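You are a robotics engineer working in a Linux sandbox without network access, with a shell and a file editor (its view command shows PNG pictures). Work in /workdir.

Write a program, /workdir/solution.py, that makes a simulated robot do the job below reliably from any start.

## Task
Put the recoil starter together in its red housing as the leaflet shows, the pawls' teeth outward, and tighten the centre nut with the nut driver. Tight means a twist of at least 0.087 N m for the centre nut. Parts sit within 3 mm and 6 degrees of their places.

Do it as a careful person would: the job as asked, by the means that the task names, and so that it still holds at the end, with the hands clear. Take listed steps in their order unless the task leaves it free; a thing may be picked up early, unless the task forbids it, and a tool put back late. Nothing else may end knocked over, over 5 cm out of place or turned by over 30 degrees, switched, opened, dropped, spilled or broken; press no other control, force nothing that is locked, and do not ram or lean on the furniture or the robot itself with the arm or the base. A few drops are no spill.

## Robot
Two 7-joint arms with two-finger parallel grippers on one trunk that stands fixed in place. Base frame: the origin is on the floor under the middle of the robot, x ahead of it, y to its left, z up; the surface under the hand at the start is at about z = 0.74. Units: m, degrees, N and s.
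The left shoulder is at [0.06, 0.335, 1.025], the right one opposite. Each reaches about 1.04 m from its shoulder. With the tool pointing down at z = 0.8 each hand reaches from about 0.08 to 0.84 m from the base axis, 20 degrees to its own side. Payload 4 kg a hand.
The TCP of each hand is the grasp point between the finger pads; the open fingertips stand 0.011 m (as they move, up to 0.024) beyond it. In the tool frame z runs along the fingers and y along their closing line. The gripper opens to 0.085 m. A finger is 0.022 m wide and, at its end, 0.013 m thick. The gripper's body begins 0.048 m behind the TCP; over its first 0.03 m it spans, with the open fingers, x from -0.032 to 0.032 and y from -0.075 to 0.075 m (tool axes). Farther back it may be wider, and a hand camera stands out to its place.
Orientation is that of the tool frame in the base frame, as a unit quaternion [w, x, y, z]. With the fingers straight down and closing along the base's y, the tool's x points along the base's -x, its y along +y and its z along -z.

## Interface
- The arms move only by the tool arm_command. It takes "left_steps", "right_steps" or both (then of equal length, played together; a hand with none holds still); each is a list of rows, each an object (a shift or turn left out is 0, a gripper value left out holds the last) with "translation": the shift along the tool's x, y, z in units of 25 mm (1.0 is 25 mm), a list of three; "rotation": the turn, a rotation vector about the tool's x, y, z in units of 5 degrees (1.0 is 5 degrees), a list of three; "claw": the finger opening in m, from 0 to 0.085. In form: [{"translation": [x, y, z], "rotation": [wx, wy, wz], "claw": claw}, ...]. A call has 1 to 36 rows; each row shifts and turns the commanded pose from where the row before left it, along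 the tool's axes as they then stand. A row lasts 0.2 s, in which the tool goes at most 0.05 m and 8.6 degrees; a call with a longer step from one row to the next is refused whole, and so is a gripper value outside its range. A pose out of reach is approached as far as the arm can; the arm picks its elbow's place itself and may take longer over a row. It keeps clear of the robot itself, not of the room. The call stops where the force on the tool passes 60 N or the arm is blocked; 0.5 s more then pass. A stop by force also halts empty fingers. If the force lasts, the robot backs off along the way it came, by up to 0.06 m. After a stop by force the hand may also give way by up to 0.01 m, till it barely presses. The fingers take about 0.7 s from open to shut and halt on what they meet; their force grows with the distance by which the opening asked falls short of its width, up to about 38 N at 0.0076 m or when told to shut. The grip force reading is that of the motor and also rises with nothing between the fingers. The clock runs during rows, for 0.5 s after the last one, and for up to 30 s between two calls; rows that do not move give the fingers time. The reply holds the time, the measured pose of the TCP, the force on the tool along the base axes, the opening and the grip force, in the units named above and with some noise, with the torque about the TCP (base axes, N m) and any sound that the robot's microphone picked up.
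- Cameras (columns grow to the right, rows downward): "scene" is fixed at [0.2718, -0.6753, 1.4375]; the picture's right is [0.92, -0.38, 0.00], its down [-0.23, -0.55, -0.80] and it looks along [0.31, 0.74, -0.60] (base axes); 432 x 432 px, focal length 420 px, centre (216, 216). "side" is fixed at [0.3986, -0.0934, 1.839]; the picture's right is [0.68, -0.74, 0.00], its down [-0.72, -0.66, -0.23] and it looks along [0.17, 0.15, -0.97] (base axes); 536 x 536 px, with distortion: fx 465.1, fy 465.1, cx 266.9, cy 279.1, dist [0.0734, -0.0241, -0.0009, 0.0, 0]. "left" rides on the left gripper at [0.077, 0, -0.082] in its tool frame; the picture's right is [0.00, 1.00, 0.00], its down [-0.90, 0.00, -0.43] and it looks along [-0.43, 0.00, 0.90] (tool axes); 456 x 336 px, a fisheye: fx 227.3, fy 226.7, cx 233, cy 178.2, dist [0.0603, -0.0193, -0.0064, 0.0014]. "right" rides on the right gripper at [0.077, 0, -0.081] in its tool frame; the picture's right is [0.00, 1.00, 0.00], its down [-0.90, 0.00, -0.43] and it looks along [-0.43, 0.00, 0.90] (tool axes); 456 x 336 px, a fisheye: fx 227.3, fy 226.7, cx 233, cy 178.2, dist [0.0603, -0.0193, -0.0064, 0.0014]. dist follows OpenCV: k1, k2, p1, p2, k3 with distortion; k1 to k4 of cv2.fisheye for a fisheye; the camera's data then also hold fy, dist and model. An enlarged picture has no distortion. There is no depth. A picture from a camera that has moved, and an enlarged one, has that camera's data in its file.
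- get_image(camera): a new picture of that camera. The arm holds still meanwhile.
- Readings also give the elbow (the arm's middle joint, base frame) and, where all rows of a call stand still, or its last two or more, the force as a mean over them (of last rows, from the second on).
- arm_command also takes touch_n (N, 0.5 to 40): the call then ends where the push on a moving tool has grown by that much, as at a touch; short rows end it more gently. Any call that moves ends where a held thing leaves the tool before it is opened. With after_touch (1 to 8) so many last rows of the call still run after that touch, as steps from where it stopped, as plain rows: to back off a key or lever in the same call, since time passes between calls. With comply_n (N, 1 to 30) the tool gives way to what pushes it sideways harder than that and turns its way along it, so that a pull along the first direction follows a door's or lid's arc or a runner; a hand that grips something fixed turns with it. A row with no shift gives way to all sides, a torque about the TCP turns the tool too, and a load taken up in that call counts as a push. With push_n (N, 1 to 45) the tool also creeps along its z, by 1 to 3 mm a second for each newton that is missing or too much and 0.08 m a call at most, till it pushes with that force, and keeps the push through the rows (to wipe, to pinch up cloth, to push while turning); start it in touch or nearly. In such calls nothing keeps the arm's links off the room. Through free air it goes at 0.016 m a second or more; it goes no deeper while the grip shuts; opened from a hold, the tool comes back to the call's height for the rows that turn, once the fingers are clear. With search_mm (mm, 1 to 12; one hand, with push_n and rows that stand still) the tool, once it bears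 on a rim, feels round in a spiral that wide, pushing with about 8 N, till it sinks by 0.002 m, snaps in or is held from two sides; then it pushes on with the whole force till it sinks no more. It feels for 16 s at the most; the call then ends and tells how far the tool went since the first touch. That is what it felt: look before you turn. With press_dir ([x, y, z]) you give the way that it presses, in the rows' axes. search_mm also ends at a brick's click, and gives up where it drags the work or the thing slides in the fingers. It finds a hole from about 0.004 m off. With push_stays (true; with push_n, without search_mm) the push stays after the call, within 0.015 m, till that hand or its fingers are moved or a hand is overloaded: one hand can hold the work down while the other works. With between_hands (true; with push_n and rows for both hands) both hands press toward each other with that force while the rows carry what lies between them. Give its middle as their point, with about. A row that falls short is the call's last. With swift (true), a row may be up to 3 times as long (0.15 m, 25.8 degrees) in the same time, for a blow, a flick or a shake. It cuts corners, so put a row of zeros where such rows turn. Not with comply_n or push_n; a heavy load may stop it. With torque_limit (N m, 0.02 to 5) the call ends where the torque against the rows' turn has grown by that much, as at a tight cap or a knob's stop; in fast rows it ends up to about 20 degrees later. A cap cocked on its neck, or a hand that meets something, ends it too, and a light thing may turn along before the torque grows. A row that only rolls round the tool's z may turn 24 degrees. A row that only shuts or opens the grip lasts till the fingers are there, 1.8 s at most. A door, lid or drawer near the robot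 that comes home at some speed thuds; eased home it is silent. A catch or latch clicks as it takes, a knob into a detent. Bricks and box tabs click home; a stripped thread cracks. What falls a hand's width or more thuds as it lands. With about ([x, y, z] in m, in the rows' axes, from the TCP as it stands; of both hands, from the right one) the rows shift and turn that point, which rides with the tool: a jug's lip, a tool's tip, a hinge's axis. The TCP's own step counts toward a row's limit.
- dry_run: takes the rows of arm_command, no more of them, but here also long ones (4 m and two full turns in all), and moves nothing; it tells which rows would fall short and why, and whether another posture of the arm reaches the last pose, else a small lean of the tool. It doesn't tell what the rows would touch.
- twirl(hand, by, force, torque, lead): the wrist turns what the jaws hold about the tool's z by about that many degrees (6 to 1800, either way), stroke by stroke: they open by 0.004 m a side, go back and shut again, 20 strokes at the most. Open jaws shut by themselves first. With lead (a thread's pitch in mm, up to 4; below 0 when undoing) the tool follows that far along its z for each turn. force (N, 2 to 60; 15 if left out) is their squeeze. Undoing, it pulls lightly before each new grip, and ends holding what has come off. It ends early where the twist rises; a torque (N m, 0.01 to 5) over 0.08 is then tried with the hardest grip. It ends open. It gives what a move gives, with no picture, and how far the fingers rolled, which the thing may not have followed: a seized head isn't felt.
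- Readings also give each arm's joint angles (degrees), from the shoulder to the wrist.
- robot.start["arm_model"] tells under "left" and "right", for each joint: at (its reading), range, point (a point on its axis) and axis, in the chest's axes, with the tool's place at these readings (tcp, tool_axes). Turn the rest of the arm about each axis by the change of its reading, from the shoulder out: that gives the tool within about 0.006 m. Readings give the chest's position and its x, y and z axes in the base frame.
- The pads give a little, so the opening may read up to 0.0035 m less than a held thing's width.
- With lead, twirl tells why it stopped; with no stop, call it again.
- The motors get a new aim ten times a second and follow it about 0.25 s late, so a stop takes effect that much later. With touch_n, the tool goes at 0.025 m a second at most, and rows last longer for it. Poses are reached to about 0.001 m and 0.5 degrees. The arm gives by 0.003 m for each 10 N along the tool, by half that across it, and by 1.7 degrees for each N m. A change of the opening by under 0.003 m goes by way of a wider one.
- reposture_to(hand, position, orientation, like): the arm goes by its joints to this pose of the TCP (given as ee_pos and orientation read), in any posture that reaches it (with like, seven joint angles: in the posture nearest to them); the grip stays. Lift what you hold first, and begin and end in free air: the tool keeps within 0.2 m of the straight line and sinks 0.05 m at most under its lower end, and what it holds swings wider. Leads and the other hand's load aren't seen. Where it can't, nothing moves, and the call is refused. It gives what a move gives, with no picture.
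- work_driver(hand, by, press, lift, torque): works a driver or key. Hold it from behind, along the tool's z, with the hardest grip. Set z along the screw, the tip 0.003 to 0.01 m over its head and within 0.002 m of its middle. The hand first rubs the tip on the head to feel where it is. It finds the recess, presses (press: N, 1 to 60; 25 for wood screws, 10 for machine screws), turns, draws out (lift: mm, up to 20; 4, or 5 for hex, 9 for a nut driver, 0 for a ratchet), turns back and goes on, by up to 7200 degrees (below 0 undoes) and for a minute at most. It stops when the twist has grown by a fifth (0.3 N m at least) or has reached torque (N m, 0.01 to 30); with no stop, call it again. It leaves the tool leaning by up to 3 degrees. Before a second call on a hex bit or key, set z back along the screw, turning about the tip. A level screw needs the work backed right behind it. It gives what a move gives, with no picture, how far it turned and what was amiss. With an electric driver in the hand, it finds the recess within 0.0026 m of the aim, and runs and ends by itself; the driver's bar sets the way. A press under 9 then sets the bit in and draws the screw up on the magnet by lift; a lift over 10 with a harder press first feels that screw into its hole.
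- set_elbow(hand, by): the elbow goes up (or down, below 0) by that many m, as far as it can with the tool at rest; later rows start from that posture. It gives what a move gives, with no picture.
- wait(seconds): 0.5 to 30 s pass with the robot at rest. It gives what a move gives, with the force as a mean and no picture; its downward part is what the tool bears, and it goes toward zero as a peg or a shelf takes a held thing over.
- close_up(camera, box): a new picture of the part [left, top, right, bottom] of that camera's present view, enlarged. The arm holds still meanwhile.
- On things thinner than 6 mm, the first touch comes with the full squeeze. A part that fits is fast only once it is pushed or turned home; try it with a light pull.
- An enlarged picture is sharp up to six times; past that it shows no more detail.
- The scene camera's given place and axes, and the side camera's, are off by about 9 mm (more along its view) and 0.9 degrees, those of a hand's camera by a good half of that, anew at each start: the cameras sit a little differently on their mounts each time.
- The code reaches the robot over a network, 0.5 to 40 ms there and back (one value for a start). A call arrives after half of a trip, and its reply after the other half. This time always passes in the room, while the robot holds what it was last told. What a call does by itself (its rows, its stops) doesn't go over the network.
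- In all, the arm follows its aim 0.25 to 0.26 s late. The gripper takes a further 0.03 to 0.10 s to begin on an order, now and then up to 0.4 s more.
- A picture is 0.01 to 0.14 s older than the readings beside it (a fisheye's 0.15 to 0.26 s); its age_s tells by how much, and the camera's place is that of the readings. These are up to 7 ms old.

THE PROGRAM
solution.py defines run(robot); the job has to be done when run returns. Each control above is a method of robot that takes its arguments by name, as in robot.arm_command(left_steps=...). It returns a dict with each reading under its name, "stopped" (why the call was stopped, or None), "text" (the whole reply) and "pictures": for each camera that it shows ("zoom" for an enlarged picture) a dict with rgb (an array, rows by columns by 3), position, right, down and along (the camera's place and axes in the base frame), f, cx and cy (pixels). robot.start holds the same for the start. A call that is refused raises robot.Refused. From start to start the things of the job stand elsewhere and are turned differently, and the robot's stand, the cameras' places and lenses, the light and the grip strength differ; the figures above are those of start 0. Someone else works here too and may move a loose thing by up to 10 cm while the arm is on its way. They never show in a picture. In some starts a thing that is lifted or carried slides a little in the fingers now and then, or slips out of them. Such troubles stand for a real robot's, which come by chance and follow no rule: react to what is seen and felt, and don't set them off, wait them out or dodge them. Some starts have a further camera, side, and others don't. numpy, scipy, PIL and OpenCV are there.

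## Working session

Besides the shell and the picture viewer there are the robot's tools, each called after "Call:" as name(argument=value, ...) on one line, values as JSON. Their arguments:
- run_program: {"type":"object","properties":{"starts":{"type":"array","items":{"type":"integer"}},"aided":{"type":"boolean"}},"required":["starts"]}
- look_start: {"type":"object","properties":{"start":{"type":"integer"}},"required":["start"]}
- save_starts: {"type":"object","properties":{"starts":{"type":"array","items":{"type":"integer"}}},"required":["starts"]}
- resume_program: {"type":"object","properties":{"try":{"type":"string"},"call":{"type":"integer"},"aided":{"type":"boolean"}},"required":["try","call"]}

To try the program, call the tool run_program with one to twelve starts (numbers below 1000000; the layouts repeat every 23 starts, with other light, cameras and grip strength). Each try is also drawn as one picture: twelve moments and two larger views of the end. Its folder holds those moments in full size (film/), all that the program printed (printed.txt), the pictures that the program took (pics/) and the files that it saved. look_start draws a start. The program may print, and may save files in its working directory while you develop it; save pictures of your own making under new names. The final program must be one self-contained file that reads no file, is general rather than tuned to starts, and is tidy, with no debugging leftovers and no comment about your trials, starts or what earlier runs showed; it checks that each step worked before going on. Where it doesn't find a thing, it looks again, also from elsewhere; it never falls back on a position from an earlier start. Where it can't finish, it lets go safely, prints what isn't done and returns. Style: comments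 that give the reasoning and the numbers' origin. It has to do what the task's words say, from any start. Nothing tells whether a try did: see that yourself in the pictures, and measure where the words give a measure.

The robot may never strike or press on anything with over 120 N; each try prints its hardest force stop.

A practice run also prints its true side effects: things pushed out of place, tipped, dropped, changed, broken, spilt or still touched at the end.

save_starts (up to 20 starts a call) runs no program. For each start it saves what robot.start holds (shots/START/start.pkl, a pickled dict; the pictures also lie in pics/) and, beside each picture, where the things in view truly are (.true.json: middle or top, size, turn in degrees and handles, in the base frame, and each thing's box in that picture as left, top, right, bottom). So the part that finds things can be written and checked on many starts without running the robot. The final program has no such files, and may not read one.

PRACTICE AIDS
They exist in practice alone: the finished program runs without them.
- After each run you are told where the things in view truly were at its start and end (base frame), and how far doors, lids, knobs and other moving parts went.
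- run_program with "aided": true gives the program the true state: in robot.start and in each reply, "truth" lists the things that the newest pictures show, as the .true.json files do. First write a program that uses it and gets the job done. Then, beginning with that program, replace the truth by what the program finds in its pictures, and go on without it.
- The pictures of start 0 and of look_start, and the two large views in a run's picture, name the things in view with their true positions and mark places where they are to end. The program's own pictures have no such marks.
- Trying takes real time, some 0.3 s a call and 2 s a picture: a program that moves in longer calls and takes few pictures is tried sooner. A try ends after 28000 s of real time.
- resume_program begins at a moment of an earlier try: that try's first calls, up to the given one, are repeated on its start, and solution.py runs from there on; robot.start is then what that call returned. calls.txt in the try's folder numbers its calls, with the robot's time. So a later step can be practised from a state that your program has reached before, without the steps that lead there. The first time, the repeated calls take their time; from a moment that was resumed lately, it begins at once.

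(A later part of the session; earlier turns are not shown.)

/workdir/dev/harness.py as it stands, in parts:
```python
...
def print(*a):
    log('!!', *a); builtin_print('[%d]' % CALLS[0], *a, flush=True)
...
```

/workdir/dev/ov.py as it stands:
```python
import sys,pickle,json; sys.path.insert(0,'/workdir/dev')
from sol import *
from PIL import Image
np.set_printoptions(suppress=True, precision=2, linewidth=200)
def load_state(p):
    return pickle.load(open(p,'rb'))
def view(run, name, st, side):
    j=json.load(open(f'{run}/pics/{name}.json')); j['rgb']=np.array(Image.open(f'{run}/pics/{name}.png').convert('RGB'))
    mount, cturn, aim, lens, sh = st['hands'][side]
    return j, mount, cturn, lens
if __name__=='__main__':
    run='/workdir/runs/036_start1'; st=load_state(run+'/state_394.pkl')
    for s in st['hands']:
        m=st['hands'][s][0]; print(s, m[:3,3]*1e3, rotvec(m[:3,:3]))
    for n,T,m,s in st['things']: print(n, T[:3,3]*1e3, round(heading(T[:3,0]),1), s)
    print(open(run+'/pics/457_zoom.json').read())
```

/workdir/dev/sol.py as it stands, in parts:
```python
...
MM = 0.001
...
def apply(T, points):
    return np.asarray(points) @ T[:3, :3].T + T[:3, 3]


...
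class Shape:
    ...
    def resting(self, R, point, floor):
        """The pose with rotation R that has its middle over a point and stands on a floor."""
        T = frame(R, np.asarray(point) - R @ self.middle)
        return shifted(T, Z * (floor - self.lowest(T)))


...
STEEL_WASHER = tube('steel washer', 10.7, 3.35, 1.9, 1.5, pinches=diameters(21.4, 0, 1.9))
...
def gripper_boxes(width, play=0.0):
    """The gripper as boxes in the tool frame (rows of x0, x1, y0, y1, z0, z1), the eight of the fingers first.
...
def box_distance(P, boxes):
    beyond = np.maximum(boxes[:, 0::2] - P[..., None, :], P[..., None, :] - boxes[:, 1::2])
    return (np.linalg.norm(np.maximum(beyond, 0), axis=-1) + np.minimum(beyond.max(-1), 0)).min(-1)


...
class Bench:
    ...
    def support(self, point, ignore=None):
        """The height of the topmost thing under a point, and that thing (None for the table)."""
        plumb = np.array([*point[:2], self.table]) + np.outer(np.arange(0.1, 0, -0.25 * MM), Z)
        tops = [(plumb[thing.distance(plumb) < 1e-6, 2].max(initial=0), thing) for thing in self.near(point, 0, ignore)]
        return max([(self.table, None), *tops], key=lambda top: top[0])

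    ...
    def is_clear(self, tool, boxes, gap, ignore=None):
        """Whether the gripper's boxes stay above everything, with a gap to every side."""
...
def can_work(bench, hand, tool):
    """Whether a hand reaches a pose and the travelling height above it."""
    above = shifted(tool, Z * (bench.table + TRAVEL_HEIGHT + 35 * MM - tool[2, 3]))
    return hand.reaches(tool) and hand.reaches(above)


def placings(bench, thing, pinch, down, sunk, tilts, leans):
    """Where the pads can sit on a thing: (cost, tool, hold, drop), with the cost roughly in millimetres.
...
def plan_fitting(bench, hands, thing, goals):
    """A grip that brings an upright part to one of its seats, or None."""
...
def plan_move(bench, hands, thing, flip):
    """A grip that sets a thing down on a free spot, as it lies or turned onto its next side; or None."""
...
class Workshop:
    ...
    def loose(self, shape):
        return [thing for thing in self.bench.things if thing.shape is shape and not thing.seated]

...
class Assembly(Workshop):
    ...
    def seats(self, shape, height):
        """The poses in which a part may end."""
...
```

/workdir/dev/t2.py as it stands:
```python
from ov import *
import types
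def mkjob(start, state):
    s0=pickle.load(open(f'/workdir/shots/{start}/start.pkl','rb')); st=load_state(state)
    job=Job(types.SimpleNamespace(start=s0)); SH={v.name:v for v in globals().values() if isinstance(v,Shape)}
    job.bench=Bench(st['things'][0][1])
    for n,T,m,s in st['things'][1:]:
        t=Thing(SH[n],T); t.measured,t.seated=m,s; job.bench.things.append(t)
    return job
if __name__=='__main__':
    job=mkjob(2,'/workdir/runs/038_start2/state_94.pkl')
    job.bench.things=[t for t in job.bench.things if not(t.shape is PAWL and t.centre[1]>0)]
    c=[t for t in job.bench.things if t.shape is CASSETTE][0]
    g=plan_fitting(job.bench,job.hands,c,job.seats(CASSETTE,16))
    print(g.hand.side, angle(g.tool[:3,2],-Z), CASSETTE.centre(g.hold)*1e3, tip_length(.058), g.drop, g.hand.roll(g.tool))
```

Call:
run_program(starts=[5,6,1], aided=true)

```text
start 5: the program ran to its end; ended at 3259 s after 734 calls; force stops 0; side effects: rs pawl0 on the floor; picture: runs/048_start5/film.png
truly, at the start (base frame, m): spring cassette middle [0.744, 0.36, 0.746], turned 60.0 degrees; blue thrust washer middle [0.55, -0.136, 0.766], turned -90.0 degrees; rope reel middle [0.517, 0.383, 0.755], turned 49.0 degrees; orange pawl middle [0.44, 0.088, 0.747], turned 27.0 degrees; orange pawl middle [0.609, 0.134, 0.763], turned -79.0 degrees; friction spring middle [0.469, 0.022, 0.758], turned -108.0 degrees; guide plate middle [0.664, -0.172, 0.746], turned 80.0 degrees; steel washer middle [0.55, -0.196, 0.765], turned -90.0 degrees; centre nut middle [0.403, -0.27, 0.742], turned -105.0 degrees; starter parts holder middle [0.5, -0.196, 0.752], turned -90.0 degrees; nut driver middle [0.698, 0.08, 0.755], turned -91.0 degrees
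truly, at the end (base frame, m): spring cassette middle [0.555, 0.1, 0.762], turned 30.0 degrees; blue thrust washer middle [0.556, 0.099, 0.77], turned -68.0 degrees; rope reel middle [0.555, 0.101, 0.788], turned 92.0 degrees; orange pawl middle [0.282, -0.07, 0.01], turned 140.0 degrees; orange pawl middle [0.556, 0.069, 0.805], turned -88.0 degrees; friction spring middle [0.469, 0.022, 0.758], turned -108.0 degrees; guide plate middle [0.664, -0.172, 0.746], turned 80.0 degrees; steel washer middle [0.55, -0.196, 0.765], turned -90.0 degrees; centre nut middle [0.403, -0.27, 0.742], turned -105.0 degrees; starter parts holder middle [0.5, -0.196, 0.752], turned -90.0 degrees
[192] Trying again, as the test dropped it.
[360] Trying again, as the pawl was not where it was thought to be.
[730] Gave up, as the pawl is nowhere to be seen. Not done: fitting the pawl, fitting the friction spring, fitting the guide plate, fitting the steel washer, running the nut down, setting the reel ahead, tightening the nut, putting the driver back, lining the reel up.

start 6: the program ran to its end; ended at 4036 s after 964 calls; force stops 0; side effects: none; picture: runs/048_start6/film.png
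truly, at the start (base frame, m): spring cassette middle [0.689, 0.257, 0.746], turned 57.0 degrees; blue thrust washer middle [0.519, -0.213, 0.766], turned -83.0 degrees; rope reel middle [0.512, 0.299, 0.755], turned -29.0 degrees; orange pawl middle [0.559, 0.113, 0.759], turned 29.0 degrees; orange pawl middle [0.505, -0.109, 0.759], turned 129.0 degrees; friction spring middle [0.552, -0.133, 0.75], turned -4.0 degrees; guide plate middle [0.636, -0.362, 0.746], turned -13.0 degrees; steel washer middle [0.526, -0.273, 0.765], turned -83.0 degrees; centre nut middle [0.573, -0.415, 0.742], turned 1.0 degrees; starter parts holder middle [0.477, -0.279, 0.752], turned -83.0 degrees
truly, at the end (base frame, m): spring cassette middle [0.505, 0.001, 0.762], turned 27.0 degrees; blue thrust washer middle [0.52, -0.142, 0.742], turned -54.0 degrees; rope reel middle [0.505, 0.0, 0.783], turned -88.0 degrees; orange pawl middle [0.559, 0.113, 0.759], turned 29.0 degrees; orange pawl middle [0.505, -0.109, 0.759], turned 129.0 degrees; friction spring middle [0.552, -0.133, 0.75], turned -4.0 degrees; guide plate middle [0.636, -0.362, 0.746], turned -13.0 degrees; steel washer middle [0.526, -0.273, 0.765], turned -83.0 degrees; centre nut middle [0.573, -0.415, 0.742], turned 1.0 degrees; starter parts holder middle [0.477, -0.279, 0.752], turned -83.0 degrees
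[127] Trying again, as the test dropped it.
[154] Trying again, as the rope reel is not in its seat.
[269] Trying again, as the left hand fell short.
[517] Trying again, as the right hand fell short.
[960] Gave up, as the rope reel is nowhere to be seen. Not done: fitting the rope reel, fitting the pawl, fitting the pawl, fitting the friction spring, fitting the guide plate, fitting the steel washer, running the nut down, setting the reel ahead, tightening the nut, putting the driver back, lining the reel up.

start 1: the program ran to its end; ended at 1579 s after 700 calls; force stops 0; side effects: none; picture: runs/048_start1/film.png
truly, at the start (base frame, m): spring cassette middle [0.736, 0.31, 0.746], turned 110.0 degrees; blue thrust washer middle [0.552, -0.082, 0.766], turned -89.0 degrees; rope reel middle [0.571, 0.352, 0.755], turned 123.0 degrees; orange pawl middle [0.712, -0.044, 0.747], turned -137.0 degrees; orange pawl middle [0.538, 0.155, 0.763], turned -128.0 degrees; friction spring middle [0.466, 0.049, 0.758], turned -16.0 degrees; guide plate middle [0.736, -0.209, 0.746], turned -115.0 degrees; steel washer middle [0.553, -0.142, 0.765], turned -89.0 degrees; centre nut middle [0.413, 0.052, 0.742], turned 137.0 degrees; starter parts holder middle [0.503, -0.142, 0.752], turned -89.0 degrees; nut driver middle [0.728, 0.135, 0.755], turned -80.0 degrees
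truly, at the end (base frame, m): spring cassette middle [0.555, 0.1, 0.762], turned 87.0 degrees; blue thrust washer middle [0.554, 0.1, 0.77], turned -78.0 degrees; rope reel middle [0.556, 0.1, 0.788], turned 91.0 degrees; orange pawl middle [0.555, 0.131, 0.805], turned 92.0 degrees; orange pawl middle [0.557, 0.067, 0.805], turned -89.0 degrees; friction spring middle [0.555, 0.1, 0.809], turned 21.0 degrees; guide plate middle [0.555, 0.101, 0.821], turned -86.0 degrees; steel washer middle [0.556, -0.184, 0.757], turned 102.0 degrees
[152] Trying again, as the left hand stopped in row 9 (left hand): the held thing left the tool; the commanded pose is now the measured one.
[202] Trying again, as the spring cassette was not where it was thought to be.
[386] Trying again, as the right hand stopped in row 3 (right hand): the held thing left the tool; the commanded pose is now the measured one.
[432] Trying again, as the steel washer was not where it was thought to be.
[434] Trying again, as the fingers find no room round the steel washer.
[472] Trying again, as the fingers find no room round the steel washer.
[474] Trying again, as the fingers find no room round the steel washer.
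[476] Trying again, as the fingers find no room round the steel washer.
[518] Trying again, as the fingers find no room round the steel washer.
[520] Trying again, as the fingers find no room round the steel washer.
[522] Trying again, as the fingers find no room round the steel washer.
[560] Trying again, as the fingers find no room round the steel washer.
[562] Trying again, as the fingers find no room round the steel washer.
[564] Trying again, as the fingers find no room round the steel washer.
[606] Trying again, as the fingers find no room round the steel washer.
[608] Trying again, as the fingers find no room round the steel washer.
[610] Trying again, as the fingers find no room round the steel washer.
[648] Trying again, as the fingers find no room round the steel washer.
[650] Trying again, as the fingers find no room round the steel washer.
[652] Trying again, as the fingers find no room round the steel washer.
[694] Trying again, as the fingers find no room round the steel washer.
[696] Trying again, as the fingers find no room round the steel washer.
[696] Gave up, as it failed again and again. Not done: fitting the steel washer, running the nut down, setting the reel ahead, tightening the nut, putting the driver back, lining the reel up.
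```

```bash
cd /workdir; grep -v "^      " runs/048_start6/log.txt | awk -F'[][ ]' '($2>=112 && $2<=275)' | grep -v "stop arm" | cut -c1-200 | head -50; echo; grep -v "^      " runs/048_start1/log.txt | awk -F'[][ ]' '($2>=140 && $2<=215) || ($2>=376 && $2<=436)' | cut -c1-200
```

```text
[115 331] seat spring cassette 0.88 [-0.23  0.26 -1.27] 2.6 -1.5 [([0.505, 0.001, 0.762], 27.0, 0)]
[115 331] CHECKPOINT 12 cpu 248
[118 339] hover blue washer 0.94 [-0.25  0.18 -0.  ]
[122 344] grip blue washer [0.55 0.84 0.62] -0.1
[127 349] DROP blue washer 0.084 [([0.52, -0.142, 0.742], -54.0, 180)]
[127 349] !! Trying again, as the test dropped it.
[132 354] seat blue washer 0.9 [-0.19  0.33  0.05] 1.6 -0.0 [([0.52, -0.142, 0.742], -54.0, 180)]
[133 355] CHECKPOINT 11 cpu 249
[136 362] hover rope reel 0.81 [ 0.18 -0.07 -0.01]
[140 368] grip rope reel [-0.1  -0.42  0.17] 0.7
[142 372] inhand rope reel 0.8 [-0.   -0.12  0.41] [0.06 0.05 0.18] [0.5068, 0.0026, 0.8565] [([0.507, 0.003, 0.857], -88.0, 0)]
[148 380] insert rope reel [0. 0.] -0.3 0.0 [-0.4 -0.1 -1.2] [-0.49  0.18]
[154 388] seat rope reel 0.74 [-1.06  0.86 -4.76] 0.6 -0.1 [([0.505, 0.0, 0.783], -88.0, 0)]
[154 388] !! Trying again, as the rope reel is not in its seat.
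[160 394] inspect rope reel 0.0 [0.5016, -0.0017, 0.8377] 0 1 [([0.505, 0.0, 0.783], -88.0, 0)] 
[191 430] confirm holder [2.95 1.25 2.33 1.62]
[195 466] inspect rope reel 0.0 [0.3296, -0.2237, 0.8031] 0 1 [([0.505, 0.0, 0.783], -88.0, 0)] 
[199 478]   leaning? 0.08 0.14 56 [0.5258, -0.2814, 0.8118]
[199 478] inspect rope reel 0.0 [0.5342, -0.3026, 0.7544] 0 3 [([0.505, 0.0, 0.783], -88.0, 0)] 
[203 508]   leaning? 0.9 0.9 0 [0.5042, 0.0004, 0.7827]
[203 508] inspect rope reel 0.0 [0.5042, 0.0004, 0.7826] 0 0 [([0.505, 0.0, 0.783], -88.0, 0)] 
[207 541]   leaning? 0.0 0.16 56 [0.4347, -0.1244, 0.8645]
[207 541] inspect rope reel 0.0 [0.4604, -0.1233, 0.7549] 0 0 [([0.505, 0.0, 0.783], -88.0, 0)] 
[211 578]   leaning? 0.0 0.2 60 [0.777, -0.0956, 0.8079]
[211 578] inspect rope reel 0.0 [0.7592, -0.1151, 0.7549] 0 0 [([0.505, 0.0, 0.783], -88.0, 0)] 
[216 617]   leaning? 0.0 0.24 58 [0.7508, 0.2033, 0.8246]
[216 617] inspect rope reel 0.0 [0.7642, 0.2149, 0.7549] 0 0 [([0.505, 0.0, 0.783], -88.0, 0)] 
[220 649]   leaning? 0.0 0.15 60 [0.719, 0.0495, 0.8588]
[220 649] inspect rope reel 0.0 [0.7645, 0.0457, 0.7549] 0 0 [([0.505, 0.0, 0.783], -88.0, 0)] 
[224 679] inspect rope reel 0.0 [0.475, 0.1018, 0.8129] 0 2 [([0.505, 0.0, 0.783], -88.0, 0)] 
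[228 692] inspect rope reel 0.0 [0.6949, 0.0811, 0.7549] 0 0 [([0.505, 0.0, 0.783], -88.0, 0)] 
[233 709]   leaning? 0.0 0.06 63 [0.7869, -0.1811, 0.8402]
[233 709] inspect rope reel 0.0 [0.8189, -0.1709, 0.7549] 0 0 [([0.505, 0.0, 0.783], -88.0, 0)] 
[233 709] confirm nut driver [1.65]
[268 795]   leaning? 0.28 0.14 18 [0.507, -0.0012, 0.8246]
[268 795] inspect rope reel 0.0 [0.5003, 0.0017, 0.8236] 0 4 [([0.505, 0.0, 0.783], -88.0, 0)] 
[269 830] short t: 829.8
[269 830] !! Trying again, as the left hand fell short.

[147 621] hover spring cassette 0.89 [0.31 0.22 0.  ]
[151 625] grip spring cassette [0.3996, -0.7111, 0.9625] -1.1
[152 628]   stop arm_command stopped in row 9 (left hand): the held thing left the tool; the commanded pose is now the measured one
[152 628]   SOUND thud
[152 628] !! Trying again, as the left hand stopped in row 9 (left hand): the held thing left the tool; the commanded pose is now the measured one.
[158 634]   leaning? 0.16 0.2 53 [0.6139, 0.1881, 0.7707]
[158 634]   coils -0.0109
[158 634] inspect spring cassette 0.0 [0.6264, 0.1859, 0.7465] 1 2 [([0.731, 0.308, 0.746], 101.0, 0)] 
[189 657] confirm holder [2.75 1.25 2.66 1.63]
[193 686] inspect guide plate 0.93 [0.7359, -0.209, 0.746] 0 0 [([0.736, -0.209, 0.746], -115.0, 0)] 
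[198 712]   coils 0.9624
[198 712] inspect spring cassette 0.79 [0.7304, 0.3082, 0.746] 0 0 [([0.731, 0.308, 0.746], 101.0, 0)] 
[198 712] confirm nut driver [2.03]
[202 747] inspect pawl 0.76 [0.5051, 0.2593, 0.7474] 0 0 [([0.712, -0.044, 0.747], -137.0, 0), ([0.505, 0.259, 0.747], -155.0, 0)] 
[202 747] stock 
[202 747] !! Trying again, as the spring cassette was not where it was thought to be.
[206 784] hover spring cassette 0.86 [ 0.28  0.09 -0.  ]
[210 788] grip spring cassette [-1.35 -0.27 -0.04] -0.7
[212 792] inhand spring cassette 0.71 [0.65 0.13 0.43] [0.21 3.09 0.02] [0.5541, 0.0978, 0.8506] [([0.554, 0.098, 0.851], 86.0, 0)]
[379 1037] inspect steel washer 0.95 [0.5529, -0.1417, 0.7647] 0 0 [([0.553, -0.142, 0.765], -89.0, 0)] 
[381 1040] hover steel washer 0.88 [ 0.35 -0.1  -0.  ]
[385 1044] grip steel washer [ 0.36 -0.43  2.41] -0.4
[386 1045]   stop arm_command stopped in row 3 (right hand): the held thing left the tool; the commanded pose is now the measured one
[386 1045] !! Trying again, as the right hand stopped in row 3 (right hand): the held thing left the tool; the commanded pose is now the measured one.
[392 1052] inspect steel washer 0.15 [0.5578, -0.1424, 0.7647] 0 0 [([0.556, -0.184, 0.757], 102.0, 180)] 
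[423 1073] confirm holder [2.98 1.62 2.66 1.54]
[423 1073] confirm nut driver [2.16]
[428 1111] inspect steel washer 0.91 [0.5562, -0.1841, 0.7567] 0 0 [([0.556, -0.184, 0.757], 102.0, 180)] 
[432 1125] inspect centre nut 0.75 [0.4128, 0.0518, 0.7423] 0 0 [([0.413, 0.052, 0.742], 137.0, 0)] 
[432 1125] stock 
[432 1125] !! Trying again, as the steel washer was not where it was thought to be.
[434 1127] !! Trying again, as the fingers find no room round the steel washer.
```

```bash
cd /workdir; grep -A22 "^\[269 830\] short" runs/048_start6/log.txt | cut -c1-260 | head -12; ls runs/048_start1/*.pkl | tr '\n' ' '; cd dev; cat > t3.py <<'E'
from t2 import *
job=mkjob(1,'/workdir/runs/048_start1/survey_463.pkl' if 0 else sorted(glob.glob('/workdir/runs/048_start1/state_3*.pkl'))[-1])
w=job.loose(STEEL_WASHER)[0]; B=job.bench
w.pose=STEEL_WASHER.resting(np.eye(3),[0.5562,-0.1841,0],0.7567-.00095); print(B.support(w.centre,w), w.bottom)
n=[0,0,0,0,0]
for pinch in STEEL_WASHER.pinches:
    for cost,tool,hold,drop in placings(B,w,pinch,-Z,0,[0],[0]):
        for hand in job.hands:
            n[0]+=1
            if not can_work(B,hand,tool): continue
            n[1]+=1
            if not box_distance(apply(hold,w.shape.skin),gripper_boxes(pinch.width+2*MM)).min()>0: continue
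            n[2]+=1
            if not B.is_clear(tool,gripper_boxes(pinch.width,2*MM),1.5*MM,w): continue
            n[3]+=1
print(n)
print(plan_fitting(B,job.hands,w,job.seats(STEEL_WASHER,87)), plan_move(B,job.hands,w,False))
E
sed -i '1a import glob' t3.py; python3 t3.py
```

```text
[269 830] short t: 829.8
left_ee_pos: [0.676, 0.5953, 0.9425]
left_orientation: [0.001, -0.287, 0.958, 0.0]
left_contact_force: [-0.2, 0.2, -0.3]
left_mean force: [0.1, 0.34, -0.16]
left_moment: [0.02, 0.02, 0.02]
left_grip_width: 0.085
left_finger_force: 0.0
left_joint angles: [-23.1, 57.7, 1.0, 31.8, -0.8, 90.4, 170.3]
left_elbow: [0.3857, 0.4748, 1.248]
right_ee_pos: [0.42, -0.5005, 1.0487]
right_orientation: [0.0, 0.534, 0.845, -0.001]
runs/048_start1/look_100.pkl runs/048_start1/look_104.pkl runs/048_start1/look_109.pkl runs/048_start1/look_114.pkl runs/048_start1/look_118.pkl runs/048_start1/look_123.pkl runs/048_start1/look_127.pkl runs/048_start1/look_131.pkl runs/048_start1/look_158.pkl runs/048_start1/look_193.pkl runs/048_start1/look_198.pkl runs/048_start1/look_202.pkl runs/048_start1/look_228.pkl runs/048_start1/look_252.pkl runs/048_start1/look_295.pkl runs/048_start1/look_312.pkl runs/048_start1/look_335.pkl runs/048_start1/look_379.pkl runs/048_start1/look_392.pkl runs/048_start1/look_428.pkl runs/048_start1/look_432.pkl runs/048_start1/look_472.pkl runs/048_start1/look_513.pkl runs/048_start1/look_518.pkl runs/048_start1/look_560.pkl runs/048_start1/look_57.pkl runs/048_start1/look_601.pkl runs/048_start1/look_606.pkl runs/048_start1/look_62.pkl runs/048_start1/look_648.pkl runs/048_start1/look_67.pkl runs/048_start1/look_689.pkl runs/048_start1/look_694.pkl runs/048_start1/look_71.pkl runs/048_start1/look_76.pkl runs/048_start1/look_80.pkl runs/048_start1/look_84.pkl runs/048_start1/look_88.pkl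 runs/048_start1/look_92.pkl runs/048_start1/look_96.pkl runs/048_start1/state_131.pkl runs/048_start1/state_21.pkl runs/048_start1/state_224.pkl runs/048_start1/state_248.pkl runs/048_start1/state_272.pkl runs/048_start1/state_290.pkl runs/048_start1/state_331.pkl runs/048_start1/state_355.pkl runs/048_start1/state_375.pkl runs/048_start1/survey_189.pkl runs/048_start1/survey_423.pkl runs/048_start1/survey_467.pkl runs/048_start1/survey_509.pkl runs/048_start1/survey_52.pkl runs/048_start1/survey_555.pkl runs/048_start1/survey_597.pkl runs/048_start1/survey_643.pkl runs/048_start1/survey_685.pkl (np.float64(0.7557364181580362), <sol.Thing object at 0x7f08a071de50>) 0.75575
[144, 61, 61, 0, 0]
None None
```

```bash
cd /workdir; ls; wc -l src/*
```

```text
build.py
dev
final.py
mont.py
pics
runs
shots
solution.py
src
src_bak_1
src_bak_2
src_bak_3
src_bak_4
start0
v
   104 src/a_head.py
   295 src/b_shapes.py
   288 src/c_view.py
   245 src/d_hand.py
   227 src/e_bench.py
   162 src/f_plan.py
   526 src/g_job.py
   326 src/h_driver.py
  2173 total
```

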